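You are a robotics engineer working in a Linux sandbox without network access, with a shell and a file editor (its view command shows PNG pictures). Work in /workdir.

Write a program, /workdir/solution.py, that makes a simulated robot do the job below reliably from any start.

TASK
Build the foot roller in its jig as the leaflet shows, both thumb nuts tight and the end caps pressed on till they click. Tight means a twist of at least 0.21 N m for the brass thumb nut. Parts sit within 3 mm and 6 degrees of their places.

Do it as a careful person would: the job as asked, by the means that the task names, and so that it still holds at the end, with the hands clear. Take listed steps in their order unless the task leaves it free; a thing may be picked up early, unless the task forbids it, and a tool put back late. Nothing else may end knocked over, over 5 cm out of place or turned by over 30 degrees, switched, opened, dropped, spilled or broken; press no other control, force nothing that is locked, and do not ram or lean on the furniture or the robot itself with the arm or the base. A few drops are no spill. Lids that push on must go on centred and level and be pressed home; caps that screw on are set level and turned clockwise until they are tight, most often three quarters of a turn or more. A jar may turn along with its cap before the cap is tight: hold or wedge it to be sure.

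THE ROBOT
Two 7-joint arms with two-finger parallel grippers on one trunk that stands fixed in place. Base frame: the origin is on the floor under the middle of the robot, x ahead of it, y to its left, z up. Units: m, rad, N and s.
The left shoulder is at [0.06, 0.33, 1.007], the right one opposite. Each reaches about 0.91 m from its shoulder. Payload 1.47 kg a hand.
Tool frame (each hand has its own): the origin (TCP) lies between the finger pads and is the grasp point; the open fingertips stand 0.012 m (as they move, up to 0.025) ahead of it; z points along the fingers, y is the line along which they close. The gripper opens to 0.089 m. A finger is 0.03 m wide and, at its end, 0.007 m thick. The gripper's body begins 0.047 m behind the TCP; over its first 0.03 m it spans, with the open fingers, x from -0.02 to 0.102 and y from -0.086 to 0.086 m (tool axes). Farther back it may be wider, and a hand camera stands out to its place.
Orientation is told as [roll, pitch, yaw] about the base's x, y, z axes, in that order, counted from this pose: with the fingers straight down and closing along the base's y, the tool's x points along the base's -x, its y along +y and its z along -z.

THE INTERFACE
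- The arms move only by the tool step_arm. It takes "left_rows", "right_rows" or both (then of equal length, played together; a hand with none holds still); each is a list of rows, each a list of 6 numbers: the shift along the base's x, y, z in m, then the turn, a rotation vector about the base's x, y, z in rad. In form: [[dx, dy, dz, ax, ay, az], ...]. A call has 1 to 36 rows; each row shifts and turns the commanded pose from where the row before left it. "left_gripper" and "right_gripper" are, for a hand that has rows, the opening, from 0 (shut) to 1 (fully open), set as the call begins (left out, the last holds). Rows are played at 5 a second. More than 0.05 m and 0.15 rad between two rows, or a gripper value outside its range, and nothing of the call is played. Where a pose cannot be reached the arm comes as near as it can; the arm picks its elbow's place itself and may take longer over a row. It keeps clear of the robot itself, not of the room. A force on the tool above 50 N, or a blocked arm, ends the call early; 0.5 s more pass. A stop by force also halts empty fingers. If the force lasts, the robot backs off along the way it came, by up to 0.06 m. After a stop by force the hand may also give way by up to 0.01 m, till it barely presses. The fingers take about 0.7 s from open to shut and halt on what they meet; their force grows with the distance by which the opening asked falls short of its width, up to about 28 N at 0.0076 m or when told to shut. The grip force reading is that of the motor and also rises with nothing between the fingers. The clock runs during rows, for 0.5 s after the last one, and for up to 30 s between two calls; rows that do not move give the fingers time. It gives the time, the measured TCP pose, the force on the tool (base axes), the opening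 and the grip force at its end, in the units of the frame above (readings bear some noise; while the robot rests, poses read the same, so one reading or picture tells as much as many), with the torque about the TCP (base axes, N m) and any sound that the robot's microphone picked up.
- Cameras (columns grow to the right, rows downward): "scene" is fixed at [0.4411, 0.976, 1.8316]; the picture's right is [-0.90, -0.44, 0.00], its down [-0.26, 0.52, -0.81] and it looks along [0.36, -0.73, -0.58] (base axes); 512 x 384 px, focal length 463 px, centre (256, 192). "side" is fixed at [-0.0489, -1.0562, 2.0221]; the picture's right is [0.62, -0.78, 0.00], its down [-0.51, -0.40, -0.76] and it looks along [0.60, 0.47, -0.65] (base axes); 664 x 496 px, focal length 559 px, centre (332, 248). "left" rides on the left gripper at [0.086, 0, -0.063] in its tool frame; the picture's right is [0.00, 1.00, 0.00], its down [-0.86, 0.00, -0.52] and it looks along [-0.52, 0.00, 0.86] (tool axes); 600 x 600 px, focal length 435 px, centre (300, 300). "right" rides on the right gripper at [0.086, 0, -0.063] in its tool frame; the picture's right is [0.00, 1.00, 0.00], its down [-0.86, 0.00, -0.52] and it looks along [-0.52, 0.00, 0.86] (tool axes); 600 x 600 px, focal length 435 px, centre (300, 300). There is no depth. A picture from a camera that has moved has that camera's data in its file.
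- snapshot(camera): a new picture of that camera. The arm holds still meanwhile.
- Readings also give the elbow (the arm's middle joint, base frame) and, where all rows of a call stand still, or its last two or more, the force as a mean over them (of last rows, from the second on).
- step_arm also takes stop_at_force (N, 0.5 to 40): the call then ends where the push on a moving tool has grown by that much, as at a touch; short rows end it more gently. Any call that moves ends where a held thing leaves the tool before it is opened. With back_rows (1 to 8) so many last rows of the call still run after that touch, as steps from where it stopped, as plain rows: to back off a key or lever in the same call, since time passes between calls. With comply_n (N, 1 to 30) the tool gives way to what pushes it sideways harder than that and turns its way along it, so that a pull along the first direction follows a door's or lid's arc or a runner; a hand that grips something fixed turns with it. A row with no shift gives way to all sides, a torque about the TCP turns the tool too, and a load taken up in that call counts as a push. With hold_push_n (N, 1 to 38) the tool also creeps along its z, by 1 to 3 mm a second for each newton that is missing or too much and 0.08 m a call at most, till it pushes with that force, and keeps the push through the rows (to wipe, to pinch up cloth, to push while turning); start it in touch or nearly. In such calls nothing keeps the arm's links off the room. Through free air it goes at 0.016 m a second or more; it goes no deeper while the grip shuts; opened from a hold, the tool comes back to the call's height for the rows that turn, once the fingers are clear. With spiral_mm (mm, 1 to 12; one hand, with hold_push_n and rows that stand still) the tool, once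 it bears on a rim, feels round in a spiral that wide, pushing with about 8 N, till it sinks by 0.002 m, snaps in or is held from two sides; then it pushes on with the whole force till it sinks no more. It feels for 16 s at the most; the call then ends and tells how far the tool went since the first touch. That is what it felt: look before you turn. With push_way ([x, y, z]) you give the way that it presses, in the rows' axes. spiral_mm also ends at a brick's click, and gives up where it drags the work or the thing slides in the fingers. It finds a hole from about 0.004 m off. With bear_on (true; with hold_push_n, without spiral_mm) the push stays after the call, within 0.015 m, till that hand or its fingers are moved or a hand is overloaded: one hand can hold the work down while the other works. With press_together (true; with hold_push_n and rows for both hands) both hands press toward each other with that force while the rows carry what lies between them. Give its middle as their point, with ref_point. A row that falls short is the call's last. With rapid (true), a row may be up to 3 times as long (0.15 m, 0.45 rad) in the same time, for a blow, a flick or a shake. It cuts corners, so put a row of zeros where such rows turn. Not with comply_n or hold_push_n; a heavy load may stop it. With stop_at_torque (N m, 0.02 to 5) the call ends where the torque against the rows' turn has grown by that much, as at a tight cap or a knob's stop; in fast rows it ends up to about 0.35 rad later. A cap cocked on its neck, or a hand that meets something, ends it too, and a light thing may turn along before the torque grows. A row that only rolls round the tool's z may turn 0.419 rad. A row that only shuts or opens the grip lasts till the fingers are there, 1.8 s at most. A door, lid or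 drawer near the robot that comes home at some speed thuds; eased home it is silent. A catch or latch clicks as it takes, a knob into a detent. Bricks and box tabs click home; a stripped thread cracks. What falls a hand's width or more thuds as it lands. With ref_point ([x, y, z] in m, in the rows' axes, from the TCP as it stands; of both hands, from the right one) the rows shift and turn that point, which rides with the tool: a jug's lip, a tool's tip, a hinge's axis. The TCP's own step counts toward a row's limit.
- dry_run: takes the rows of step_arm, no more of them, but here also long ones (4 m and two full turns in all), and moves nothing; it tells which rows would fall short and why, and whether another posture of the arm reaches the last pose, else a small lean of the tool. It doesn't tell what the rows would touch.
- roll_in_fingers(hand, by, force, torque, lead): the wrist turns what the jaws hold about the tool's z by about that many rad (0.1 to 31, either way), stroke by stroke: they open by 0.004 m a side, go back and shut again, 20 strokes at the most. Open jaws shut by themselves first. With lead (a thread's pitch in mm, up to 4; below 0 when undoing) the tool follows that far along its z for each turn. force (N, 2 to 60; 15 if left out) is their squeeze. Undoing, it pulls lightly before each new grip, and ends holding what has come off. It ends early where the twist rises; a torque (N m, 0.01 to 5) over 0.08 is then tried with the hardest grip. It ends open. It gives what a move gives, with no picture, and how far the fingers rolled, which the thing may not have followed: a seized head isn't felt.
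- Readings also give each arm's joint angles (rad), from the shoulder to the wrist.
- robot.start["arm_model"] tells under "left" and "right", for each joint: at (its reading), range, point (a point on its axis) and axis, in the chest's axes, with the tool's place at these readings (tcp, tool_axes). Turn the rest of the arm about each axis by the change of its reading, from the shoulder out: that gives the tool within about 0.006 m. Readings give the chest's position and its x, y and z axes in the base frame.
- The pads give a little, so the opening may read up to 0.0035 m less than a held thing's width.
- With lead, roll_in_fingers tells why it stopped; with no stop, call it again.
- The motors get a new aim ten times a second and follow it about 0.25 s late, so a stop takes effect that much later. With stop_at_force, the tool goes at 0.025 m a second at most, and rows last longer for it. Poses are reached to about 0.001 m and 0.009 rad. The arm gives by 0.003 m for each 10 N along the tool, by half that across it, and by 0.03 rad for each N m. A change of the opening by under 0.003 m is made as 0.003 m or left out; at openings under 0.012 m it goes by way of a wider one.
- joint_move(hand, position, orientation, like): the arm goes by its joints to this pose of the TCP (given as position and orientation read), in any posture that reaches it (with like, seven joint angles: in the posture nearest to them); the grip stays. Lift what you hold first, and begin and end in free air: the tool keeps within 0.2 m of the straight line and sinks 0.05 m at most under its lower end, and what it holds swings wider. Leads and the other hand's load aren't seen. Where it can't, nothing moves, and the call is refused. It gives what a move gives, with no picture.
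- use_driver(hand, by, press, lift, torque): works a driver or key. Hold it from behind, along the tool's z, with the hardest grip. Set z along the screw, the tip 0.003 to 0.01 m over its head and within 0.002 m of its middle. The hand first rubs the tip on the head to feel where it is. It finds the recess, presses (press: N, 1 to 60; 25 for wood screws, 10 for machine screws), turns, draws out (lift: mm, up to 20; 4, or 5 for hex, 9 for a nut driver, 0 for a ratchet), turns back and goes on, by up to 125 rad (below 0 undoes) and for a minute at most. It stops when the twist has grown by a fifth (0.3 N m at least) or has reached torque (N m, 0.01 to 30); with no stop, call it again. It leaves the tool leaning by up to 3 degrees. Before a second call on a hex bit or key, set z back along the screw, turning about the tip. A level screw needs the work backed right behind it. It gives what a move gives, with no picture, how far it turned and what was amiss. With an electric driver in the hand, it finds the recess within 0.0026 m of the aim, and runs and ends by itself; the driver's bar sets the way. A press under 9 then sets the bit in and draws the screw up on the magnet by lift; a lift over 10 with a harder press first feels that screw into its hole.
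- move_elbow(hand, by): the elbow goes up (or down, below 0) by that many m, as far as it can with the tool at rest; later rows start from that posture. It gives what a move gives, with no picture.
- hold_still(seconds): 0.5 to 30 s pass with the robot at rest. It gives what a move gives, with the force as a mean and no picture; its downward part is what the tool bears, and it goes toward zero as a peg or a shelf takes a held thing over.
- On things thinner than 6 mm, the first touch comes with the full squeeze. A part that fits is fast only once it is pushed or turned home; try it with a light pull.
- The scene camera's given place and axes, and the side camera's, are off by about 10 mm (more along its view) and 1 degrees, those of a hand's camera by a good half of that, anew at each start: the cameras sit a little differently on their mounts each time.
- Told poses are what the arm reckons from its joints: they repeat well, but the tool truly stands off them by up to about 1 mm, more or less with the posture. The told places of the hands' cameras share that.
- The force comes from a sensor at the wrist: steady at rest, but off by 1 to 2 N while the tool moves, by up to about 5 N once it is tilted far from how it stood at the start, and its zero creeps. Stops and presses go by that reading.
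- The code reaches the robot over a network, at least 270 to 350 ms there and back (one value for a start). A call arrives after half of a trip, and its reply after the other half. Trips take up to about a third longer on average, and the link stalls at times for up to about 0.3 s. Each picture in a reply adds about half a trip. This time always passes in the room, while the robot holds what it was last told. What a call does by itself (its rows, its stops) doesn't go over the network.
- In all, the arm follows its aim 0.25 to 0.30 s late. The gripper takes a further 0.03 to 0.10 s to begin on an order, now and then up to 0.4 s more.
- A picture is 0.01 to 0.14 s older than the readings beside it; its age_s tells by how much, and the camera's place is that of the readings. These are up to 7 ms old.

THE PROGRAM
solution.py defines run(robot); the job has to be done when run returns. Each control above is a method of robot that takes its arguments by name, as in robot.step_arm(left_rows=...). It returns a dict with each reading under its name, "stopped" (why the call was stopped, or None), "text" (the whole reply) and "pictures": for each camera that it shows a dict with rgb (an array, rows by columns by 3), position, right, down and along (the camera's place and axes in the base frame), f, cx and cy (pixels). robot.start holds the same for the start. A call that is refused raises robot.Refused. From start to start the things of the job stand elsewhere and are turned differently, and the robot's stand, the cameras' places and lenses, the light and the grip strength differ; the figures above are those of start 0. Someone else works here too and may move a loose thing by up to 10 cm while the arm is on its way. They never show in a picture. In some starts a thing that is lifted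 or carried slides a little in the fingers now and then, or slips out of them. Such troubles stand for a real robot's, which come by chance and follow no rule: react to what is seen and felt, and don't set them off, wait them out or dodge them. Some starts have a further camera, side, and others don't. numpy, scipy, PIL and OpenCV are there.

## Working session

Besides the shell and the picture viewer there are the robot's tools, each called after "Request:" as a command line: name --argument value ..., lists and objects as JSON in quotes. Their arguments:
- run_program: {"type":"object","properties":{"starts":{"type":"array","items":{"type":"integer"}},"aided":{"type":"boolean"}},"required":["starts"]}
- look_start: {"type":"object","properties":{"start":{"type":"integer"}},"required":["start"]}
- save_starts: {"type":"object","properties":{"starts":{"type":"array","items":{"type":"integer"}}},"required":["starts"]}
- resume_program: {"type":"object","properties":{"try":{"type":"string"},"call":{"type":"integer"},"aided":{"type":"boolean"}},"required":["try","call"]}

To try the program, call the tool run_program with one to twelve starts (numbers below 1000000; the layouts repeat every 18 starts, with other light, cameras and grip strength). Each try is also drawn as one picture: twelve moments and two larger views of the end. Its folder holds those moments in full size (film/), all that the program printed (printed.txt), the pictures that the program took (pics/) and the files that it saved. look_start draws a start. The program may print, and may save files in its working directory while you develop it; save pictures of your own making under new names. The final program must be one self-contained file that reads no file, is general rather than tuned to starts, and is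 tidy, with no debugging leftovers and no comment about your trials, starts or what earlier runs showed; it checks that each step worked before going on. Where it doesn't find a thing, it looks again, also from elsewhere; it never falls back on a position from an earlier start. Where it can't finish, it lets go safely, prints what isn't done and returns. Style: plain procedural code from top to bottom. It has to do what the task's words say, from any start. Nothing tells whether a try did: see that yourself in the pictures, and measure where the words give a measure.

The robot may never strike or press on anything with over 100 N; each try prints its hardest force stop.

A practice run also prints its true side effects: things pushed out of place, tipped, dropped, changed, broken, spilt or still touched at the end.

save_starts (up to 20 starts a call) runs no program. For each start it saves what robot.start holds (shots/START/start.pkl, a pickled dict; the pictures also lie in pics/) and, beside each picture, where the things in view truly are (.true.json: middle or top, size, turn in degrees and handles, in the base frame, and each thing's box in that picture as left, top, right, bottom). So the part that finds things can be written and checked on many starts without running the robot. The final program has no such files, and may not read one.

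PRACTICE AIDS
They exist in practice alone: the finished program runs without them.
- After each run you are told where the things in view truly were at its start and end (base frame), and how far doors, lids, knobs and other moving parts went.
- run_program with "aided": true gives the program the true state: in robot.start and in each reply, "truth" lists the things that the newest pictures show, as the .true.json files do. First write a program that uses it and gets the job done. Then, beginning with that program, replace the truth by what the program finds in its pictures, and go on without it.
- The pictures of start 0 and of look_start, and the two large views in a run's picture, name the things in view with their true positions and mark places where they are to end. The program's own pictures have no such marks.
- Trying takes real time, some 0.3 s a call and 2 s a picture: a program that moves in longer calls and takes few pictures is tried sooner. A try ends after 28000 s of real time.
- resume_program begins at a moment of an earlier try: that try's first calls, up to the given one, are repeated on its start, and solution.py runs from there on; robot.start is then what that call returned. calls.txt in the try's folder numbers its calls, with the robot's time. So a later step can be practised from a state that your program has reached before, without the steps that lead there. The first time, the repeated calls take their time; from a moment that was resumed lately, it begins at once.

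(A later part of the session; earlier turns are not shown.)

```bash
cd /workdir && cat src/f_plan.py
```

```text
# ---------------------------------------------------------------- choosing grips

def shoulder(hand):
    return np.array(state["reading"]["chest position"]) + [0.06, 0.33 * SIDE[hand], 0]


def bearing(hand, places):
    """The heading from the shoulder to a place."""
    apart = places - shoulder(hand)
    return np.arctan2(apart[..., 1], apart[..., 0])


def wrist_spin(hand, tools):
    """How far the camera's side of the hand is turned from facing away from the shoulder."""
    spin = np.arctan2(tools[..., 0, 1], -tools[..., 1, 1]) - bearing(hand, tools[..., :3, 3])
    return (spin + np.pi) % (2 * np.pi) - np.pi


def stretch(hand, tools):
    """Distance from shoulder to wrist joint; that joint sits 0.247 m behind the TCP and 0.076 m aside."""
    apart = shoulder(hand) - tools[..., :3, 3] + 0.247 * tools[..., :3, 2]
    along = (apart * tools[..., :3, 2]).sum(-1)
    return np.hypot(along, np.sqrt((apart ** 2).sum(-1) - along ** 2) - 0.076)


def strain(hand, tools):
    """How awkward poses are for an arm; infinite where it cannot take them or lift out of them."""
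    reach = np.maximum(stretch(hand, tools), stretch(hand, pose(0.05 * UP) @ tools))
    spin, down = wrist_spin(hand, tools), -tools[..., 2, 2]
    wrist = tools[..., :3, 3] - 0.247 * tools[..., :3, 2]
    possible = ((reach < LONGEST_STRETCH) & (np.abs(spin) < 2.6) & (wrist[..., 0] > 0.25)
                & (wrist[..., 2] - 0.076 * np.sqrt(np.maximum(1 - down ** 2, 0)) > 0.855))
    for failed in state[hand]["failed"]:
        possible &= ((np.linalg.norm(tools[..., :2, 3] - failed[:2, 3], axis=-1) > 0.1)
                     | (np.linalg.norm(tools[..., :3, :3] - failed[:3, :3], axis=(-2, -1)) > 0.45))
    return np.where(possible, (np.maximum(reach - 0.58, 0) / 0.04) ** 2 + 0.4 * spin ** 2, np.inf)


def height_maps(without=None):
    """How high things stand on the table, widened by a narrow and by a generous margin."""
    heights = np.where(state["tray"], TRAY_Z, TABLE_Z).astype(np.float32)
    loose = [apply(frame, outer_points(kind)) for kind, frame in state["loose"] if frame is not without]
    for points in sorted(jig_solids() + loose, key=lambda points: points[:, 2].max()):
        fill(heights, points, points[:, 2].max())
    heights = np.maximum(heights, TABLE_Z + np.minimum(0.006 * cv2.distanceTransform(state["leaflet"], cv2.DIST_L2, 5), 0.35))
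    return cv2.dilate(heights, disc(4)), cv2.dilate(heights, disc(10))


def hand_points(kind, spare):
    """Points all through the room that the hand takes up as it opens by spare round a part."""
    (low, high), (wide_low, wide_high) = hand_boxes(2 * SIZE[kind][0]), hand_boxes(2 * SIZE[kind][0] + spare)
    half = np.vstack([np.stack(np.meshgrid(*[np.linspace(a, b, int((b - a) / 0.012) + 2) for a, b in zip(*box)]), -1).reshape(-1, 3)
                      for box in zip(np.minimum(low, wide_low), np.maximum(high, wide_high))])
    return np.vstack([half, half * [1, -1, 1]])


def headroom(points, tools, heights):
    """For each pose of the hand, how far these points of it stay above the things on the table."""
    placed = points @ tools[:, :3, :3].transpose(0, 2, 1) + tools[:, None, :3, 3]
    return (placed[..., 2] - heights[cell(placed)]).min(1)


def crowding(kind, tools, heights, spare):
    """A cost for each pose of a hand that opens by spare round a part; infinite where it meets something."""
    touches, is_close = (headroom(hand_points(kind, spare), tools, grid) < 0.0012 for grid in heights)
    return np.where(touches, np.inf, 1.5 * is_close)


def grip(kind, axes, bite, gap, along=0.0):
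    """A part's pose in the tool frame when gripped with these tool axes.

    Its axis crosses the pads at bite behind the fingertips, and the fingers end at gap above its foot.
    """
    width = 2 * SIZE[kind][0]
    place = [along, 0, 0] - axes[:, 2] * (fingertip_z(width) - bite)
    pad = corners(*hand_boxes(width))[0]
    place[2] = gap - SIZE[kind][1] - (np.vstack([pad, pad * [1, -1, 1]]) @ axes[2]).min()
    return np.linalg.inv(pose(place, axes))


def grips(kind):
    """All the grips for a kind of part, and a cost for each."""
    if kind == "bar":
        choices = [(grip(kind, turn([roll, 0, 0]) @ lean(heading, tilt), 0.012, 0.0025, along),
                    3 * (tilt - 0.4) ** 2 + 15 * abs(along) + 40 * abs(roll))
                   for heading in (0, np.pi) for tilt in (-0.3, 0, 0.2, 0.4, 0.6, 0.8)
                   for along in (0, 0.046, -0.046) for roll in (0, 0.2, -0.2)]
    else:
        gap, least_bite = (0.01, 0.006) if kind in ROLLERS else (0.0025, 0.002)
        choices = [(grip(kind, lean(0, tilt), bite, gap), 5 * (abs(tilt) - 0.55) ** 2 + 2 * (tilt < 0) + 2 * (bite == least_bite))
                   for tilt in (0.4, 0.55, 0.7, 0.85, 1.0, 1.12, 1.22, -0.65, -0.85, -1.05)
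                   for bite in (min(0.015 / abs(np.tan(tilt)), 0.02), least_bite)]
    return np.array([held for held, _ in choices]), np.array([cost for _, cost in choices])


def alike(kind, frame):
    """The poses in which a part looks and works the same as in this one."""
    if kind == "bar":
        return frame[None]
    x, y, z = frame[:3, 2]
    level = pose(frame[:3, 3], turn(UP * np.arctan2(y, x)) @ turn([0, np.arctan2(np.hypot(x, y), z), 0]))
    return np.array([level @ pose(np.zeros(3), turn(UP * spin) @ turn([flip, 0, 0]))
                     for flip in ((0, np.pi) if kind in ROLLERS else (0,)) for spin in np.arange(24) * np.pi / 12])


def hand_poses(hand, kind, frame, helds, heights, spare):
    """For each grip, the poses of the hand with the part at frame, and their costs."""
    tools = alike(kind, frame)[None] @ np.linalg.inv(helds)[:, None]
    costs = strain(hand, tools)
    for row_tools, row_costs in zip(tools, costs):
        possible = np.isfinite(row_costs)
        row_costs[possible] += crowding(kind, row_tools[possible], heights, spare)
    return tools, costs


def best_pose(hand, kind, frame, held, heights, spare, near=None):
    """The best pose of the hand with the part at frame, turned little from near if given; None without one."""
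    (tools,), (costs,) = hand_poses(hand, kind, frame, held[None], heights, spare)
    if near is not None:
        costs += 20 * np.linalg.norm(tools[:, :3, :3] - near[:3, :3], axis=(1, 2))
    return tools[costs.argmin()] if np.isfinite(costs.min()) else None


def resting_places(kind, heights):
    """Poses in which a part can be laid down on the free table in front of the jig."""
    headings = [turn(UP * angle) for angle in np.arange(6 if kind in ROLLERS else 12) * np.pi / 6]
    if kind == "bar":
        postures = [(axes, SIZE[kind][1]) for axes in headings]
    else:
        postures = [(np.eye(3), SIZE[kind][1])] + [(axes @ turn([0, np.pi / 2, 0]), SIZE[kind][0]) for axes in headings]
    places = []
    for axes, height in postures:
        frames = [pose(np.r_[state["jig"][:2, 3] + offset, TABLE_Z + height], axes) for offset in RESTING_OFFSETS]
        outlines = [cell(apply(frame, outer_points(kind))) for frame in frames]
        places += [frame for frame, at in zip(frames, outlines)
                   if state["table"][at].all() and heights[1][at].max() < TABLE_Z + 0.001][:2]
    return places


def plan_move(kind, frame, goal):
    """The hand and grip to take a part with, and where to lay it down if it takes two grips to the goal."""
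    helds, ease = grips(kind)
    heights = height_maps(frame)

    def costs_at(place, spare):
        return np.array([hand_poses(hand, kind, place, helds, heights, spare)[1].min(1) for hand in SIDE])

    start, end = costs_at(frame, PICK_SPARE) + ease, costs_at(goal, PLACE_SPARE)
    end[:, np.abs(helds[:, 1, 2]) > 0.1] = np.inf
    options = [(start + end, None)]
    if (start + end).min() > 8:
        for place in resting_places(kind, heights):
            between = costs_at(place, PICK_SPARE)
            options.append((start + between + (between + ease + end).min() + 4, place))
    costs, place = min(options, key=lambda option: option[0].min())
    hand, choice = np.unravel_index(costs.argmin(), costs.shape)
    return (list(SIDE)[hand], helds[choice], place) if np.isfinite(costs.min()) else None
```

```bash
cd /workdir && cat src/b_cam.py src/c_col.py src/d_see.py src/e_fit.py
```

```text
# ---------------------------------------------------------------- hand cameras

def project(camera, focal, points):
    seen = (points - camera[:3, 3]) @ camera[:3, :3]
    return seen[..., :2] / np.maximum(seen[..., 2:], 1e-3) * focal + 299.5


def sample(image, pixels):
    return map_coordinates(image, [pixels[..., 1], pixels[..., 0]], order=1, mode="nearest")


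def steps_along(image, pixels, normals, reach):
    """Offsets along each normal, and how steeply the image rises there."""
    offsets = np.arange(-reach - 3, reach + 3.1, 0.5)
    profiles = sample(image, pixels[:, None] + offsets[:, None] * normals[:, None])
    return offsets[6:-6], 2 * gaussian_filter1d(profiles, 2, axis=1, order=1)[:, 6:-6]


def peaks(offsets, scores):
    """Where each row of scores is highest, to a fraction of a step, and how high."""
    best = np.clip(scores.argmax(1), 1, len(offsets) - 2)
    before, top, after = (scores[np.arange(len(scores)), best + k] for k in (-1, 0, 1))
    fraction = np.clip(0.5 * (before - after) / np.minimum(before - 2 * top + after, -1e-9), -1, 1)
    return offsets[best] + 0.5 * fraction, top


def finger_outline():
    """Points on the outline of the open fingers, and a step along it from each (tool frame)."""
    lines = [((0.0157, 0.0035, -0.0027), (0.0157, 0.0065, -0.0027), 8),
             ((0.0157, 0.0068, -0.004), (0.0157, 0.0068, -0.015), 16),
             ((0.0074, 0.0140, -0.023), (0.0074, 0.0140, -0.034), 16),
             ((-0.011, 0, -0.0015), (0.011, 0, -0.0015), 24),
             ((-0.0147, 0, -0.030), (-0.0147, 0, -0.007), 24)]
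    points = np.vstack([np.linspace(a, b, n) for a, b, n in lines])
    points += [0, FULL_OPENING / 2, fingertip_z(FULL_OPENING)]
    steps = np.vstack([np.tile(unit(np.subtract(b, a)), (n, 1)) for a, b, n in lines]) * 1e-4
    return np.vstack([points, points * [1, -1, 1]]), np.vstack([steps, steps * [-1, 1, -1]])


def calibrate(pictures):
    """From pictures of the table past the open fingers: the camera's true mount and the table's colour."""
    colours = np.vstack([p["rgb"][::4, ::4].reshape(-1, 3) for p in pictures]).astype(float)
    greenness = (2 * colours[:, 1] - colours[:, 0] - colours[:, 2]) / (colours.sum(1) + 150)
    low, high = np.percentile(greenness, [60, 92])
    table = np.median(colours[(greenness >= low) & (greenness <= high)], axis=0)

    grey = np.percentile([p["rgb"].mean(2) for p in pictures], 65, axis=0) / table.mean()
    grey, focal = np.minimum(grey, 0.8), pictures[0]["f"]
    points, steps = finger_outline()

    def mount(error):
        return pose(CAMERA_AT + CAMERA_AXES @ error[:3], CAMERA_AXES @ turn(error[3:6]))

    def outline(error):
        pixels = project(mount(error), focal, points)
        along = unit(project(mount(error), focal, points + steps) - pixels)
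        return pixels, along[:, ::-1] * [1, -1]

    def contrast(error):
        pixels, normals = outline(error)
        return np.mean(sample(grey, pixels + 5 * normals) - sample(grey, pixels - 5 * normals))

    lateral = np.arange(-0.012, 0.0121, 0.0015)
    error = max((np.array([x, y, z, 0, 0, 0, 0]) for x in lateral for y in lateral
                 for z in np.arange(-0.024, 0.025, 0.004)), key=contrast)
    for reach in (10, 6, 3, 2, 2):
        pixels, normals = outline(error)
        offsets, strength = peaks(*steps_along(grey, pixels, normals, reach))
        edges = pixels + offsets[:, None] * normals
        good = (strength > 0.03) & (pixels.min(1) > 6) & (pixels.max(1) < 593)

        def misfit(trial):
            apart = ((project(mount(trial), focal, points) - edges) * normals).sum(1) + trial[6]
            return np.r_[apart[good], trial[3:6] / 0.004, trial[6] / 0.5]

        error = least_squares(misfit, error, loss="soft_l1", f_scale=reach / 10, x_scale="jac").x
    return mount(error), table, np.mean(np.abs(misfit(error)) < 0.7) * good.mean()



# Shades of each material, dark to bright, as multiples of the table's colour.
PALETTE = {
    "table": [(0.45, 0.47, 0.45), (1.0, 1.0, 1.0), (1.16, 1.16, 1.17)],
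    "white": [(0.85, 0.72, 0.77), (1.17, 0.99, 1.06), (1.95, 1.6, 1.78)],
    "black": [(0.03, 0.03, 0.03), (0.17, 0.14, 0.18), (0.43, 0.38, 0.45), (0.72, 0.62, 0.72)],
    "ribbed": [(0.8, 0.53, 0.34), (1.26, 0.88, 0.73), (1.51, 1.1, 0.96), (1.96, 1.44, 1.31)],
    "studded": [(0.22, 0.12, 0.03), (0.4, 0.21, 0.08), (0.54, 0.32, 0.22), (0.73, 0.48, 0.45), (1.08, 0.76, 0.74)],
    "jade": [(0.08, 0.26, 0.13), (0.4, 0.68, 0.51), (0.71, 1.03, 0.86), (1.1, 1.38, 1.26)],
    "brass": [(0.61, 0.4, 0.06), (0.77, 0.51, 0.12), (1.07, 0.73, 0.31), (1.47, 1.04, 0.66), (2.1, 1.43, 0.85)],
}
MATERIALS = list(PALETTE)


def material_lookup(table):
    """For each colour, in steps of four grey levels, the material that it is nearest to."""
    def tone(rgb):
        logs = np.log(rgb + 15)
        return np.c_[logs[:, 0] - logs[:, 1], logs[:, 2] - logs[:, 1], 0.25 * logs[:, 1]]

    lines = [np.vstack([np.linspace(a, b, 30) for a, b in zip(line, line[1:])]) for line in PALETTE.values()]
    labels = np.repeat(np.arange(len(lines), dtype=np.uint8), [len(line) for line in lines])
    shades = tone(np.minimum(np.vstack(lines) * table, 255))
    white = labels == MATERIALS.index("white")
    distinct = white | (cKDTree(shades[white]).query(shades)[0] > 0.035)
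    colours = np.indices((64, 64, 64)).reshape(3, -1).T * 4 + 1.5
    return labels[distinct][cKDTree(shades[distinct]).query(tone(colours))[1]].reshape(64, 64, 64)


def hand_boxes(opening):
    """One half (y >= 0) of the hand as boxes in the tool frame: low corners, high corners."""
    pad, tip = opening / 2, fingertip_z(opening)
    boxes = np.array([[(-0.0150, pad, tip - 0.038), (0.0160, pad + 0.007, tip)],
                      [(-0.0085, pad, tip - 0.040), (0.0085, pad + 0.014, tip - 0.018)],
                      [(-0.0130, pad - 0.006, -0.047), (0.0130, pad + 0.034, tip - 0.036)],
                      [(-0.0200, 0, -0.080), (0.0400, 0.080, -0.047)],
                      [(0, 0, -0.120), (0.1100, 0.050, -0.047)],
                      [(-0.0450, 0, -0.300), (0.0450, 0.050, -0.075)]])
    return boxes[:, 0], boxes[:, 1]


def corners(low, high):
    """The eight corners of each box."""
    return np.where(np.indices((2, 2, 2)).reshape(3, -1).T, high[:, None], low[:, None])


def make_view(hand, picture, opening):
    """A picture with its true camera pose and each pixel's material (-1 where a finger hides it)."""
    mount, lookup = state[hand]["mount"], state[hand]["lookup"]
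    told = pose(picture["position"], np.c_[picture["right"], picture["down"], picture["along"]])
    smooth = cv2.GaussianBlur(picture["rgb"], (0, 0), 0.8)
    material = lookup[tuple(np.moveaxis(smooth // 4, 2, 0))].astype(np.int8)
    for box in corners(*hand_boxes(opening))[:3]:
        for side in (1, -1):
            pixels = project(mount, picture["f"], box * [1, side, 1])
            cv2.fillConvexPoly(material, cv2.convexHull(np.round(pixels).astype(np.int32)), -1)
    contrast = np.sqrt(sum((slope ** 2).sum(2) for slope in np.gradient(smooth.astype(np.float32), axis=(0, 1))))
    return {"camera": told @ np.linalg.inv(pose(CAMERA_AT, CAMERA_AXES)) @ mount, "focal": picture["f"],
            "material": material, "contrast": contrast, "light": np.log(smooth.mean(2) + 20)}


def made_of(material, *names):
    return np.isin(material, [MATERIALS.index(name) for name in names]).astype(np.uint8)


def disc(radius):
    return cv2.getStructuringElement(cv2.MORPH_ELLIPSE, (2 * radius + 1, 2 * radius + 1))


# ---------------------------------------------------------------- finding things on the table

def plan_view(view, z):
    """The view's materials laid out on a level plane, a millimetre to a cell (-1 where unseen)."""
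    camera, focal = view["camera"], view["focal"]
    cell_to_ray = np.c_[[0, 0.001, 0], [0.001, 0, 0], np.r_[MAP_CORNER, z] - camera[:3, 3]]
    lens = np.array([[focal, 0, 299.5], [0, focal, 299.5], [0, 0, 1]])
    return cv2.warpPerspective(view["material"].astype(np.int16), lens @ camera[:3, :3].T @ cell_to_ray,
                               MAP_SHAPE[::-1], flags=cv2.INTER_NEAREST | cv2.WARP_INVERSE_MAP, borderValue=-1)


def patches(mask, least=1, most=np.inf):
    """The places (x, y) of the cells of each connected patch of a map."""
    count, labels, boxes, _ = cv2.connectedComponentsWithStats(mask.astype(np.uint8))
    return [MAP_CORNER + 0.001 * (np.argwhere(labels[top:top + rows, left:left + columns] == k) + [top, left])
            for k, (left, top, columns, rows, area) in enumerate(boxes) if k and least <= area <= most]


def cell(places):
    """Index of the map cells at these places."""
    index = np.round((np.asarray(places)[..., :2] - MAP_CORNER) * 1000).astype(int)
    return tuple(np.moveaxis(np.clip(index, 0, np.array(MAP_SHAPE) - 1), -1, 0))


def fill(grid, places, value):
    """Sets the cells of a map within the hull of these places."""
    cv2.fillConvexPoly(grid, cv2.convexHull(np.stack(cell(places)[::-1], 1).astype(np.int32)), value)


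def middle_and_extent(places):
    """A patch's middle, length, width and the heading of its length."""
    middle, (length, width), degrees = cv2.minAreaRect(places.astype(np.float32))
    return np.array(middle), max(length, width), min(length, width), np.radians(degrees + 90 * (width > length))


def find_jig(view):
    """Rough pose of the wooden base on the dark plate, or None."""
    plan = plan_view(view, BASE_Z)
    wood = cv2.morphologyEx(made_of(plan, "ribbed"), cv2.MORPH_OPEN, disc(2))
    for places in patches(cv2.morphologyEx(wood, cv2.MORPH_CLOSE, disc(6)), 6000):
        middle, length, width, heading = middle_and_extent(places)
        jig = pose(np.r_[middle, 0], turn(UP * (heading % np.pi)))
        border = [[x, y, 0] for x in np.linspace(-0.1, 0.1, 21) for y in (-0.042, 0.042)]
        if 0.19 < length < 0.26 and width < 0.08 and made_of(plan, "black")[cell(apply(jig, border))].mean() > 0.4:
            return jig
    return None


def extend_maps(view):
    """Notes what the view shows of the table, the trays and the leaflet that stands behind the jig."""
    plan = plan_view(view, TRAY_Z)
    green = patches(cv2.erode(made_of(plan, "table"), disc(5)), 8000)
    if green:
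        fill(state["table"], np.vstack(green + patches(state["table"])), 1)
    for places in patches(cv2.morphologyEx(made_of(plan, "white"), cv2.MORPH_OPEN, disc(2)), 800):
        if state["table"][cell(places)].any() and places[:, 0].max() > state["jig"][0, 3] + 0.17:
            fill(state["leaflet"], places, 1)
        elif state["table"][cell(places)].mean() > 0.5:
            fill(state["tray"], places, 1)


def jig_solids():
    """Corner points of the jig's plate, the base, the rods and each part that is built in."""
    boxes = corners(np.array([[-0.131, -0.052, TABLE_Z], [-0.12, -0.04, TABLE_Z]]),
                    np.array([[0.131, 0.052, PLATE_Z], [0.12, 0.04, BASE_Z]]))
    rods = [np.vstack([ring(radius, BASE_Z), ring(radius, top)]) + [x, 0, 0]
            for x, tip in zip(ROD_OFFSETS, TIP_Z) for radius, top in ((0.0045, SHOULDER_Z), (0.003, tip))]
    built = [apply(seat(*entry), outer_points(entry[0])) for entry in state["built"]]
    return [apply(state["jig"], points) for points in list(boxes) + rods] + built


def seat(kind, rod, z):
    """The pose of a part on a rod (the bar: on all of them) with its middle at that height."""
    return state["jig"] @ pose([0 if kind == "bar" else ROD_OFFSETS[rod], 0, z])


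def find_parts(view):
    """Loose parts in a view as (kind, rough pose), and a map of how far each place is from the unseen."""
    view = dict(view, material=view["material"].copy())
    for points in jig_solids():
        pixels = np.clip(project(view["camera"], view["focal"], points), -9999, 9999)
        cv2.fillConvexPoly(view["material"], cv2.convexHull(pixels.astype(np.int32)), -1)
    wanted = state["table"] & ~cv2.dilate(state["leaflet"], disc(5))
    found = []
    for kind, (radius, half_height) in SIZE.items():
        plan = plan_view(view, TRAY_Z + 1.15 * half_height)
        margin = cv2.distanceTransform((plan >= 0).astype(np.uint8), cv2.DIST_L2, 5) / 1000
        mask = cv2.morphologyEx(made_of(plan, *MADE_OF[kind]), cv2.MORPH_OPEN, disc(1))
        mask = cv2.morphologyEx(mask, cv2.MORPH_CLOSE, disc(8 if kind == "bar" else 3))
        for hole in patches(1 - mask, most=300):
            mask[cell(hole)] = 1
        depth = cv2.distanceTransform(mask, cv2.DIST_L2, 5) / 1000
        ground = made_of(plan, "table", "white")
        for core in patches(depth > 0.6 * radius, 4, 9000):
            middle, length, _, heading = middle_and_extent(core)
            least, most = HALF_WIDTH_SEEN[kind]
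            if ((0.16 < length < 0.22 if kind == "bar" else length < 2.2 * radius)
                    and least < depth[cell(core)].max() < most and wanted[cell(middle)]
                    and margin[cell(core)].min() > 0.6 * radius + 0.004
                    and ground[cell(middle + ring(1.5 * radius, 0)[:, :2])].mean() > 0.3
                    and all(np.linalg.norm(middle - other[:2, 3]) > 0.02 for _, other in found)):
                found.append((kind, pose(np.r_[middle, TRAY_Z + half_height], turn(UP * heading))))
    return found, margin


def update_loose_parts(view):
    """Brings the list of loose parts up to date with what a view shows."""
    found, margin = find_parts(view)
    for kind, frame in state["loose"]:
        hidden = margin[cell(apply(frame, outer_points(kind)))].min() < 0.022
        if hidden and all(np.linalg.norm(frame[:2, 3] - other[:2, 3]) > 0.022 for _, other in found):
            found.append((kind, frame))
    state["loose"] = found


# ---------------------------------------------------------------- measuring a part

def outer_points(kind):
    """Points whose hull is the part's outline; z is a round part's axis, +x the bar's squarer end."""
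    if kind != "bar":
        return np.vstack([ring(radius, z) for radius, z in PROFILE[kind]])
    return np.vstack([ring(radius, z) + [end * (0.1075 - radius), side * (0.025 - radius), 0]
                      for end, radius in BAR_CORNERS for side in (1, -1) for z in (-0.006, 0.006)])


def in_sight(view, pixels):
    return map_coordinates(view["material"], pixels.T[::-1], order=0, cval=-1) >= 0


def outline_points(kind, frame, view):
    """Evenly spread points of the part (its own frame) on its outline in the view, with outward normals."""
    points = outer_points(kind)
    pixels = project(view["camera"], view["focal"], apply(frame, points))
    order = cv2.convexHull(pixels.astype(np.float32), returnPoints=False).ravel()
    points, steps = points[np.r_[order, order[0]]], np.diff(pixels[np.r_[order, order[0]]], axis=0)
    travelled = np.r_[0, np.cumsum(np.linalg.norm(steps, axis=1))]
    wanted = np.linspace(0, travelled[-1], 160 if kind == "bar" else 72, endpoint=False)
    spread = np.stack([np.interp(wanted, travelled, column) for column in points.T], 1)
    return spread, unit(steps[np.searchsorted(travelled, wanted, "right") - 1])[:, ::-1] * [1, -1]


def hole_points(kind, frame, view):
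    """Points round the holes that face the camera, with outward normals."""
    facing = unit(view["camera"][:3, 3] - frame[:3, 3]) @ frame[:3, 2]
    if kind not in HOLE or abs(facing) < 0.6:
        return np.zeros((0, 3)), np.zeros((0, 2))
    rim = ring(*HOLE[kind]) * [1, 1, np.sign(facing)]
    rings = np.array([rim + [x, 0, 0] for x in (ROD_OFFSETS if kind == "bar" else [0])])
    pixels = project(view["camera"], view["focal"], apply(frame, rings))
    return rings.reshape(-1, 3), unit(pixels - pixels.mean(1, keepdims=True)).reshape(-1, 2)


def find_edges(kind, frame, view, outside, reach):
    """The part's visible outline and hole points, their normals, the edges near them, and which were found."""
    results = []
    scale = view["focal"] / np.linalg.norm(view["camera"][:3, 3] - frame[:3, 3])
    for features, image, least in ((outline_points, outside, 0.05), (hole_points, view["light"], 0.02)):
        points, normals = features(kind, frame, view)
        pixels = project(view["camera"], view["focal"], apply(frame, points))
        offsets, rise = steps_along(image, pixels, normals, max(3, round(reach * scale)))
        contrast = sample(view["contrast"], pixels[:, None] + offsets[:, None] * normals[:, None])
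        offsets, _ = peaks(offsets, rise * contrast * (1 - 0.5 * (offsets / offsets[-1]) ** 2))
        edges = pixels + offsets[:, None] * normals
        found = (rise.max(1) > least) & in_sight(view, edges + 3 * normals)
        visible = in_sight(view, pixels + 3 * normals)
        results.append([column[visible] for column in (points, normals / scale, edges, found)])
    return [np.concatenate(columns) for columns in zip(*results)]


def measure(kind, guess, views, spread, axes=np.eye(3), reach=0.009):
    """Fits a part's pose to views; spread says how far the guess may be off (3 shifts, 3 turns, in these axes).

    Returns the pose and the share of its visible outline that lies on edges.
    """
    blur = 1.0 if kind == "nut" else 2.5
    outsides = [cv2.GaussianBlur(1.0 - made_of(view["material"], *MADE_OF[kind]), (0, 0), blur) for view in views]

    def moved(change):
        shift, rotation = (change * spread).reshape(2, 3) @ axes.T
        return pose(guess[:3, 3] + shift, turn(rotation) @ guess[:3, :3])

    def gaps(change):
        frame = moved(change)
        return np.concatenate([((project(view["camera"], view["focal"], apply(frame, points)) - edges) * normals).sum(1)[found]
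                               for view, (points, normals, edges, found) in zip(views, seen)])

    change = np.zeros(6)
    for within in (reach, reach, reach / 2, 0.003, 0.003, 0.0025):
        seen = [find_edges(kind, moved(change), view, outside, within) for view, outside in zip(views, outsides)]
        change = robust_step(gaps, change, within / 3)
    change = robust_step(gaps, change, 0.0003)
    visible = sum(len(points) for points, _, _, _ in seen)
    return moved(change), np.exp(-(gaps(change) / 0.0015) ** 2).sum() / max(visible, 30 * len(views))


def measure_rods(view, rods, within):
    """Fits the frame to the shiny tips of these rods and notes its pose. Returns whether they were seen."""
    guess, spread = state["jig"], np.array([0.003, 0.003, 0.0004, 0.005])
    tips = np.array([[[ROD_OFFSETS[rod], 0, TIP_Z[rod]]] for rod in rods])
    rims = np.array([ring(TIP_RADII[rod], 0, 24) for rod in rods])

    def moved(change):
        return pose(guess[:3, 3] * [1, 1, 0] + change[:3] * spread[:3], turn(UP * change[3] * spread[3]) @ guess[:3, :3])

    def pixels_at(change, size, shifts=0):
        return project(view["camera"], view["focal"], apply(moved(change), tips + size * rims) + shifts)

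    shifts = np.mgrid[-within:within:0.0005, -within:within:0.0005, 0:1].reshape(3, -1, 1, 1).transpose(1, 2, 3, 0)
    starts = [np.array([0, 0, 0, yaw]) for yaw in ([0] if len(rods) == 1 else np.arange(-6, 6.1, 1.5))]
    shine = np.array([np.percentile(sample(view["light"], pixels_at(start, 0.6, shifts))
                                    - sample(view["light"], pixels_at(start, 1.4, shifts)), 25, axis=-1) for start in starts])
    total = np.sqrt(np.maximum(shine, 0)).sum(2)
    start, shift = np.unravel_index(total.argmax(), total.shape)
    bright = shine[start, shift] > 0.04
    if bright.sum() < (len(rods) + 1) // 2:
        return False
    tips, rims = tips[bright], rims[bright]
    change = starts[start] + np.r_[shifts[shift, 0, 0] / spread[:3], 0]
    for reach in (2, 1.5):
        pixels = pixels_at(change, 1).reshape(-1, 2)
        normals = unit(pixels_at(change, 1.2).reshape(-1, 2) - pixels)
        offsets, rise = steps_along(view["light"], pixels, normals, reach)
        edges = pixels + peaks(offsets, -rise)[0][:, None] * normals
        change = robust_step(lambda trial: ((pixels_at(trial, 1).reshape(-1, 2) - edges) * normals).sum(1), change, 2.0)
    state["jig"] = moved(change)
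    return True
```

```bash
cd /workdir && cat src/z_dev.py tmp/rec.py tmp/ed.py tmp/dev.py tmp/skim.sh tmp/build.sh; cat tmp/mk_ex.py tmp/t6.py tmp/t7.py; ls tmp | tr '\n' ' '; ls
```

```text
# ================================================================ dev logging
import time as _time, pickle as _pickle, traceback as _tb
np.set_printoptions(precision=4, suppress=True, linewidth=250)
_LOG = open("log.txt", "w", buffering=1)
_D = {"depth": 0, "truth": None, "npic": 0, "rec": []}
def _f(x):
    if isinstance(x, np.ndarray) and x.shape == (4, 4):
        return "P(%.4f %.4f %.4f|z %.2f %.2f %.2f|x %.2f %.2f %.2f)" % (*x[:3, 3], *x[:3, 2], *x[:3, 0])
    if isinstance(x, dict): return "{v%s}" % x.get("n", "")
    if isinstance(x, (list, tuple)): return "(" + ",".join(_f(y) for y in x[:4]) + ")"
    if isinstance(x, np.ndarray): return str(x) if x.size < 8 else "arr"
    if isinstance(x, float): return "%.4g" % x
    return str(x)
def _log(*a): print("%6.1f" % state["reading"]["time_s"], "  " * _D["depth"] + " ".join(map(str, a)), file=_LOG)
def _wrap(name, enter=True):
    f = globals()[name]
    def g(*a, **k):
        if enter: _log(">", name, *map(_f, a))
        _D["depth"] += 1; t = _time.process_time()
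        try: r = f(*a, **k)
        finally: _D["depth"] -= 1
        _log("<", name, *([] if enter else map(_f, a[:2])), "=", _f(r), *([_f(state["jig"]), "%.4f" % np.arctan2(state["jig"][1, 0], state["jig"][0, 0])] if name == "measure_rods" else []), *([] if enter else ["cpu %.1f" % (_time.process_time() - t)]))
        return r
    globals()[name] = g
for _n in "first_survey examine is_in_place pick_up lay_down inspect feel_down put_on bring build_in tighten final_twist press_cap".split(): _wrap(_n)
for _n in "measure_rods plan_move fit_loose_part fly carry".split(): _wrap(_n, False)
_cal0 = calibrate
def calibrate(p):
    r = _cal0(p); _log("calibrate", (r[0][:3, 3] - CAMERA_AT) * 1000, r[1], r[2]); return r
_m0 = measure
def measure(kind, guess, views, spread, axes=np.eye(3), reach=0.009):
    r = _m0(kind, guess, views, spread, axes, reach)
    d = (r[0][:3, 3] - guess[:3, 3]) @ axes * 1000
    if len(views) == 1: _log("measure", kind, "v%s" % views[0]["n"], "d", d.round(2), "rot", (rotation_between(guess, r[0]) @ axes).round(3), "score %.2f" % r[1], _f(r[0]))
    _D["rec"].append(("measure", kind, guess, [v["n"] for v in views], spread, axes, reach, r)); return r
_mr0 = measure_rods
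def measure_rods(view, rods, within):
    j = state["jig"]; r = _mr0(view, rods, within); _D["rec"].append(("rods", view["n"], list(rods), within, j, state["jig"], r)); return r
_tp0 = take_picture
def take_picture(hand):
    p = _tp0(hand); p["n"] = _D["npic"]; _D["npic"] += 1
    cv2.imwrite("p%03d.png" % p["n"], p["rgb"])
    _D["rec"].append(("pic", p["n"], hand, dict(p, rgb=None), float(read(hand, "width")), tool(hand), state.get("jig"), list(state["built"]), list(state["loose"]), _D["truth"]))
    if _D["truth"] and 0.01 < read(hand, "width") and read(hand, "gripper_force") > 10:
        t = min(_D["truth"], key=lambda t: np.linalg.norm(t["centre"] - tool(hand)[:3, 3]))
        _log("TRUE", t["name"], t["centre"], "tilt", t["tilt"], "in tool", apply(np.linalg.inv(tool(hand)), np.array(t["centre"])))
    return p
class _Robot:
    def __init__(s, r): s.r = r
    def __getattr__(s, n):
        f = getattr(s.r, n)
        if n in ("start", "Refused"): return f
        def g(**a):
            try: r = f(**a)
            except Exception as e:
                _log("!! REFUSED", n, e); raise
            if n == "snapshot": _D["truth"] = r.get("truth")
            if n == "dry_run" and "every row" not in r["text"]: _log("!! dry_run", r["text"][:300].replace("\n", " / "))
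            _D["call"] = (n, a); _D["ncall"] = _D.get("ncall", 0) + 1
            return r
        return g
_s0 = search
def search(kind, wanted):
    n = len(loose_parts(kind)); r = _s0(kind, wanted)
    if n < wanted: _log("< search", kind, wanted, "=", r, [_f(f)[:22] for f in loose_parts(kind)], "TRUE", [(t["name"][:4], t["centre"], t["tilt"]) for t in _D["truth"] or [] if kind in t["name"]])
    return r
_mv0 = make_view
def make_view(hand, picture, opening):
    return dict(_mv0(hand, picture, opening), n=picture["n"])
_n0 = note
def note(h, reply, target):
    r = _n0(h, reply, target); name, a = _D["call"]; s = state["reading"]
    KN = ('mean force', 'position', 'orientation', 'force', 'wrist_torque', 'width', 'gripper_force', 'joint angles', 'elbow')
    extra = [l for l in s['text'].split('\n') if not l.startswith(tuple(x + '_' + b + ':' for x in ('left', 'right') for b in KN) + ('chest', 'head pan', 'time_s', 'left joints', 'right joints', 'stopped'))]
    _log(". #%d %s" % (_D["ncall"], h[0]), name[:5], len(a.get(h + "_rows", [])), "g%.4f" % (a[h + "_gripper"] * .089) if h + "_gripper" in a else "", "%.4f %.4f %.4f" % tuple(tool(h)[:3, 3]), "e(%.1f %.1f %.1f)" % tuple(1000 * (tool(h) - target)[:3, 3]), "F", s[h + "_force"], "Tz", s[h + "_wrist_torque"][2], "w", s[h + "_width"], s[h + "_gripper_force"],
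         *([np.round(s[h + "_joint angles"], 1)] if name == "joint_move" else []), "STOP " + reply["stopped"].split(";")[0][8:].replace("the force on the tool changed by as much as was asked", "force") if r else "", *["|| " + e for e in extra if e])
    return r
_run0 = run
def run(robot):
    try: _run0(_Robot(robot))
    except Exception: print(_tb.format_exc()[-900:])
    print("t=%.0f pics=%d" % (state["reading"]["time_s"], _D["npic"]))
    _pickle.dump((_D["rec"], {k: v for k, v in state.items() if k in ("left", "right", "table", "tray", "leaflet")}), open("rec.pkl", "wb"))
from dev import *
import glob
def load_rec(run):
    R,st=pickle.load(open(f'/workdir/runs/{run}/rec.pkl','rb')); state.update(st)
    P={r[1]:r for r in R if r[0]=='pic'}
    return R,P,run
def shot(D,n):
    r=D[1][n]; p=dict(r[3])
    p['rgb']=cv2.imdecode(p['rgb'],1) if p.get('rgb') is not None else cv2.imread(f'/workdir/runs/{D[2]}/p{n:03d}.png')
    return dict(pic=p,view=make_view(r[2],p,r[4]),hand=r[2],tool=r[5],jig=r[6],built=r[7],loose=r[8],width=r[4],truth=r[9])
def runs(*pre): return [p.split('/')[-2] for q in pre for p in sorted(glob.glob(f'/workdir/runs/{q}_*/rec.pkl'))]
COL=np.array([(0,160,0),(255,255,255),(0,0,0),(255,200,120),(120,60,0),(0,255,200),(255,255,0),(90,90,255)],np.uint8)
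def crop(s,kind,frames,size=160,mat=True,half=None):
    v=s['view']; c=project(v['camera'],v['focal'],frames[0][:3,3]); h=half or int(2.2*max(SIZE[kind][0],.11 if kind=='bar' else 0)*435/np.linalg.norm(v['camera'][:3,3]-frames[0][:3,3]))//(2 if kind=='bar' else 1)
    k=size/(2*h); M=np.array([[k,0,-k*(c[0]-h)],[0,k,-k*(c[1]-h)]]); out=[]
    for im in [s['pic']['rgb']]+([COL[v['material']]] if mat else []):
        o=cv2.warpAffine(im,M,(size,size))
        for F,col in zip(frames,[(255,0,0),(0,0,255),(255,0,255)]):
            px=project(v['camera'],v['focal'],apply(F,outer_points(kind)))@M[:,:2].T+M[:,2]
            if im is not s['pic']['rgb'] or not mat: cv2.polylines(o,[(cv2.convexHull(px.astype(np.float32))*16).astype(np.int32)],True,col,1,cv2.LINE_AA,4)
        out.append(o)
    return np.vstack(out)
def sheet(ims,n,name='a'):
    ims=ims+[np.zeros_like(ims[0])]*(-len(ims)%n)
    cv2.imwrite(f'/workdir/tmp/{name}.png',np.vstack([np.hstack(ims[i:i+n]) for i in range(0,len(ims),n)])[...,::-1])
def true_near(s,kind,p):
    T=[t for t in s['truth'] or [] if {'nut':'nut','cap':'cap','bar':'bar'}.get(kind,kind) in t['name']]
    t=min(T,key=lambda t:np.linalg.norm(t['centre']-p),default=None)
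    return t if t is not None and np.linalg.norm(t['centre']-p)<.03 else None
def sub(f,a,b):
    f='/workdir/src/'+f; s=open(f).read(); assert s.count(a)==1,(f,s.count(a),a); open(f,'w').write(s.replace(a,b))
def func(f,name,new):
    import re
    f='/workdir/src/'+f; s=open(f).read()
    m=re.search(r'^def '+name+r'\(.*?(?=^\n\n(?:def |# -)|\Z)',s,re.S|re.M); assert m,name
    new=new.strip('\n')
    open(f,'w').write(s[:m.start()]+new+'\n'+s[m.end():] if new else s[:m.start()]+s[m.end()+2:])
import sys,time,glob; sys.path.insert(0,'/workdir/tmp')
from data import *
exec(''.join(open(f).read() for f in sorted(glob.glob('/workdir/src/[a-f]_*.py'))))
np.set_printoptions(precision=3,suppress=True,linewidth=200)
cal=pickle.load(open('/workdir/tmp/cal.pkl','rb'))
def kind_of(n): return next((k for k in SIZE if k in n),None) if 'board' not in n else None
def setup(i):
    S,T=load(i)
    for h in SIDE: state[h]=dict(mount=cal[i,h][0],lookup=material_lookup(cal[i,h][1]),failed=[])
    state.update(tray=np.zeros(MAP_SHAPE,np.uint8),built=[],loose=[],reading={'chest position':[0,0,1.0067]})
    state['table']=np.zeros(MAP_SHAPE,np.uint8); state['leaflet']=np.zeros(MAP_SHAPE,np.uint8)
    for s in S: s['view']=make_view(s['hand'],s['pic'],s['width'])
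    return S,T
def draw(s,kind,P,txt='',N=200):
    v=s['view']; c=P[:3,3]; u=project(v['camera'],435,c); r=(SIZE[kind][0]*1.9 if kind!='bar' else .12)*435/np.linalg.norm(v['camera'][:3,3]-c)
    k=2*r/N; im=cv2.warpAffine(s['pic']['rgb'],np.array([[k,0,u[0]-r],[0,k,u[1]-r]]),(N,N),flags=cv2.WARP_INVERSE_MAP|cv2.INTER_CUBIC)
    for f in (outline_points,hole_points):
        for q in (project(v['camera'],435,apply(P,f(kind,P,v)[0]))-u+r)/k: cv2.circle(im,(int(round(q[0])),int(round(q[1]))),0,(255,0,0),-1)
    cv2.putText(im,txt,(2,12),0,.45,(255,0,255),1); return im
def true_of(s):
    return min([t for t in s['truth'] if t['name']==s['tag'][1]] or [None],key=lambda t:t and np.linalg.norm(np.subtract(t['centre'],s['tag'][2])))
#!/bin/bash
# skim.sh run from to : log without plain moves
sed -n "${2:-1},${3:-\$}p" /workdir/runs/$1/log.txt | grep -v "^.\{7\} *\. #.*e(.*Tz [-0-9.]* w [0-9.]* [0-9.]* *\(\[.*\] *\)\?$" | grep -v "< fly .*= True\|> examine\|< examine = P\|> put_on\|> inspect\|> pick_up\|< build_in\|> feel_down" | sed 's/|x [-0-9. ]*)/)/g; s/cpu [0-9.]*//; s/  */ /g' | cut -c1-${4:-170}
#!/bin/bash
cd /workdir; cat src/[a-h]_*.py > solution.py; [ "$1" = dev ] && cat src/z_dev.py >> solution.py; python -m py_compile solution.py && rm -rf __pycache__ && wc -l solution.py
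from rec import *
X=[]
for run in runs(*sys.argv[1:]):
    D=load_rec(run); seen=set()
    for r in D[0]:
        if r[0]=='measure' and len(r[3])==2 and tuple(r[3]) not in seen:
            seen.add(tuple(r[3])); tr=D[1][r[3][1]][9]
            t=true_near(dict(truth=tr),r[1],r[2][:3,3])
            X.append((run,r[1],r[2],r[3],t))
pickle.dump(X,open('ex.pkl','wb')); print(len(X))
import collections
print(collections.Counter((x[1],None if x[4] is None else x[4]['tilt']) for x in X))
from rec import *
src=open('../src/h_job.py').read(); exec(src[src.index('def level_spread'):src.index('def examine')])
X=pickle.load(open('ex.pkl','rb')); cur=None; good={}
for run,kind,G,ns,t in X:
    if t is None or (len(sys.argv)>1 and kind not in sys.argv[1:]): continue
    if run!=cur: D=load_rec(run); cur=run
    S=[shot(D,n) for n in ns]; F,sc=fit_loose_part(kind,G,[s['view'] for s in S])
    tilt=np.degrees(np.arccos(np.clip(F[2,2],-1,1))); tt=t['tilt']
    if kind in ROLLERS: tilt,tt=min(tilt,180-tilt),min(tt,180-tt)
    e=(F[:3,3]-t['centre'])*1e3
    if abs(tilt-tt)>2 or np.abs(e).max()>3.5: print(run[4:],kind,ns,'true',t['centre'],tt,'fit %.0f'%tilt,e.round(1),'%.2f'%sc)
    else: good.setdefault((kind,tt),[]).append(sc)
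for k,v in good.items(): print(k,len(v),'min %.2f med %.2f'%(min(v),np.median(v)))
from rec import *
ORDER=[(k,rod,BASE_Z+(2*l+1)*.019) for l,L in enumerate(LAYERS) for rod,k in enumerate(L)]+[('bar',0,.893)]
def share(view,kind,rod,z):
    radius,hh=SIZE[kind]; F=seat(kind,rod,z)
    a=np.radians(np.r_[110:251:10]); circle=np.c_[np.cos(a),np.sin(a),0*a]
    pts=F[:3,3]+np.vstack([circle*r*radius+UP*h*hh for r,h in ((.6,1),(.75,1),(.9,.7))])
    return sample(made_of(view['material'],*MADE_OF[kind]).astype(float),project(view['camera'],view['focal'],pts)).reshape(3,-1).mean(1)
res={}
for run in runs(*sys.argv[1:]):
    D=load_rec(run)
    for n,r in D[1].items():
        if abs(r[5][0,2]-np.sin(.8))>.01 or abs(r[5][2,3]-VIEW_Z)>.003 or len(r[7])>12: continue
        s=shot(D,n); state['jig']=s['jig']; i=len(s['built']); k,rod,z=ORDER[i]
        if run=='016_start58' and i==11: continue
        if share(s['view'],k,rod,z).mean()<.7: print('low',run,n,i,s['tool'][:3,3])
        res.setdefault(('pos',k,i//4),[]).append(share(s['view'],k,rod,z))
        if i<12:
            res.setdefault(('hang',k,i//4),[]).append(share(s['view'],k,rod,.904))
            k,rod,z=ORDER[i+1]; res.setdefault(('neg',k,(i+1)//4),[]).append(share(s['view'],k,rod,z))
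for k in sorted(res): v=np.array(res[k]); print(k,len(v),'min' if k[0]=='pos' else 'max',(v.min(0) if k[0]=='pos' else v.max(0)).round(2),'all %.2f'%(v.mean(1).min() if k[0]=='pos' else v.mean(1).max()))
a.png b.png ba.py ba2.py bias.pkl build.sh cal.pkl cal.py col.pkl data.py dev.py ed.py ex.pkl fg.py geo.py lib0.py m0.png m1.png mk_ex.py rec.py skim.sh t2.py t3.py t4.py t5.py t6.py t7.py t_b2.py t_bias.py t_cal.py t_cal2.py t_col.py t_det.py t_fit.py t_lut.py t_ly.py t_plan.py t_prof.py t_rod.py truth.py v.py variants.py NOTES.md
pics
runs
shots
solution.py
src
start0
tmp
```

```bash
cd /workdir; ls runs | tr '\n' ' '; cat tmp/t_plan.py; grep -n "roller\|is_in_place" runs/016_start70/log.txt | grep -n "is_in_place" | tail -8
```

```text
003_start0 004_start0 005_start0 006_start4 007_start5 008_start5 009_start5 010_start5 011_start21 011_start26 011_start32 012_start44 013_start18 013_start19 013_start20 013_start22 013_start23 013_start24 013_start25 013_start27 013_start28 013_start29 013_start30 013_start39 014_start31 014_start33 014_start34 014_start35 014_start50 015_start0 015_start4 016_start55 016_start57 016_start58 016_start59 016_start60 016_start62 016_start64 016_start65 016_start68 016_start69 016_start70 016_start71 from dev import *
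from multiprocessing import Pool
LY={(3,.531):4,(8,.672):83,(8,.806):169,(10,.748):173,(14,.515):97,(14,.459):180,(16,.706):175,(17,.614):89,(5,.786):179,(11,.734):0}
def one(i):
    S,T=setup(i); out=f'{i}: '
    state['jig']=find_jig(S[0]['view']); j0=state['jig']
    for k in (1,2):
        ok=measure_rods(S[k]['view'],range(4)); out+=f"{ok:d}{(state['jig'][:3,3]*1000).round(1)}{np.arctan2(state['jig'][1,0],state['jig'][0,0]):.3f} "; j=state['jig']; state['jig']=j0
    state['jig']=j
    for s in S:
        if s['tag'] in('first','survey'): extend_maps(s['view'])
    for s in S:
        if s['tag'] in('first','survey'): update_loose_parts(s['view'])
    out+=f"n={len(state['loose'])}\n    "
    for n,(kind,P) in enumerate(state['loose']):
        t=min(T,key=lambda t:np.linalg.norm(t['centre'][:2]-P[:2,3]))
        if kind_of(t['name'])==kind and kind!='cap':
            P[:3,3]=t['centre']
            if t['tilt']>2: P[:3,:3]=turn(UP*np.radians(LY.get((i,t['centre'][0]),0)))@turn([0,np.radians(t['tilt']),0])
            else: P[2,3]=(TRAY_Z if t['foot_top_z'][0]>.745 else TABLE_Z)+SIZE[kind][1]
            if kind=='bar': P[:3,:3]=turn(UP*np.radians(t['yaw']+180))
            if t['tilt']<2 and (t['foot_top_z'][0]>.745)!=bool(state['tray'][cell(P[:3,3])]): out+='TRAY? '
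    H=height_maps()[0]; im=cv2.applyColorMap(np.uint8(np.clip(np.sqrt(np.clip(H-.7399,0,1))*500,0,255)),cv2.COLORMAP_JET); im[state['table']==0]//=2
    jobs=[(k,r,BASE_Z+.019+.038*l) for l,L in enumerate(LAYERS) for r,k in enumerate(L)]+[('bar',0,.893),('nut',0,.91),('nut',3,.91),('cap',1,.909),('cap',2,.909)]
    for kind,rod,z in jobs:
        goal=seat(kind,rod,RELEASE_Z[kind])
        c=[f for k,f in state['loose'] if k==kind]
        if not c: out+='MISSING '; continue
        P=min(c,key=lambda f:np.linalg.norm(f[:2,3]-goal[:2,3])); Q=P
        out+=kind[0]+('L' if abs(P[2,2])<.5 else 'T' if abs(P[2,2])<.99 else '')+':'
        for leg in range(3):
            t0=time.time(); pl=plan_move(kind,P,goal); dt=time.time()-t0
            if pl is None: out+='NONE'; break
            h,held,place=pl; G=np.linalg.inv(held); out+=h[0].upper()+'%.2f'%np.arcsin(G[2,0])+('roll' if abs(held[1,2])>.1 else '')
            state['loose']=[e for e in state['loose'] if e[1] is not P]
            if place is None: break
            P=place; state['loose'].append((kind,P)); out+='>'
        state['built'].append((kind,rod,z)); out+=' '
    return out,cv2.resize(im[::-1,::-1],None,fx=.28,fy=.28)[...,::-1]
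cv2.setNumThreads(1)
R=Pool(2).map(one,range(18))
for r in R: print(r[0])
grid([r[1] for r in R],4)
41:580: 640.0   > is_in_place left studded 1 0.863
42:584: 645.3   < is_in_place = True
45:666: 728.7   > is_in_place right studded 2 0.863
46:670: 734.0   < is_in_place = True
49:713: 780.1   > is_in_place left ribbed 3 0.863
50:719: 790.2   < is_in_place = False
53:774: 851.6   > is_in_place left ribbed 3 0.863
54:778: 856.0   < is_in_place = True
```

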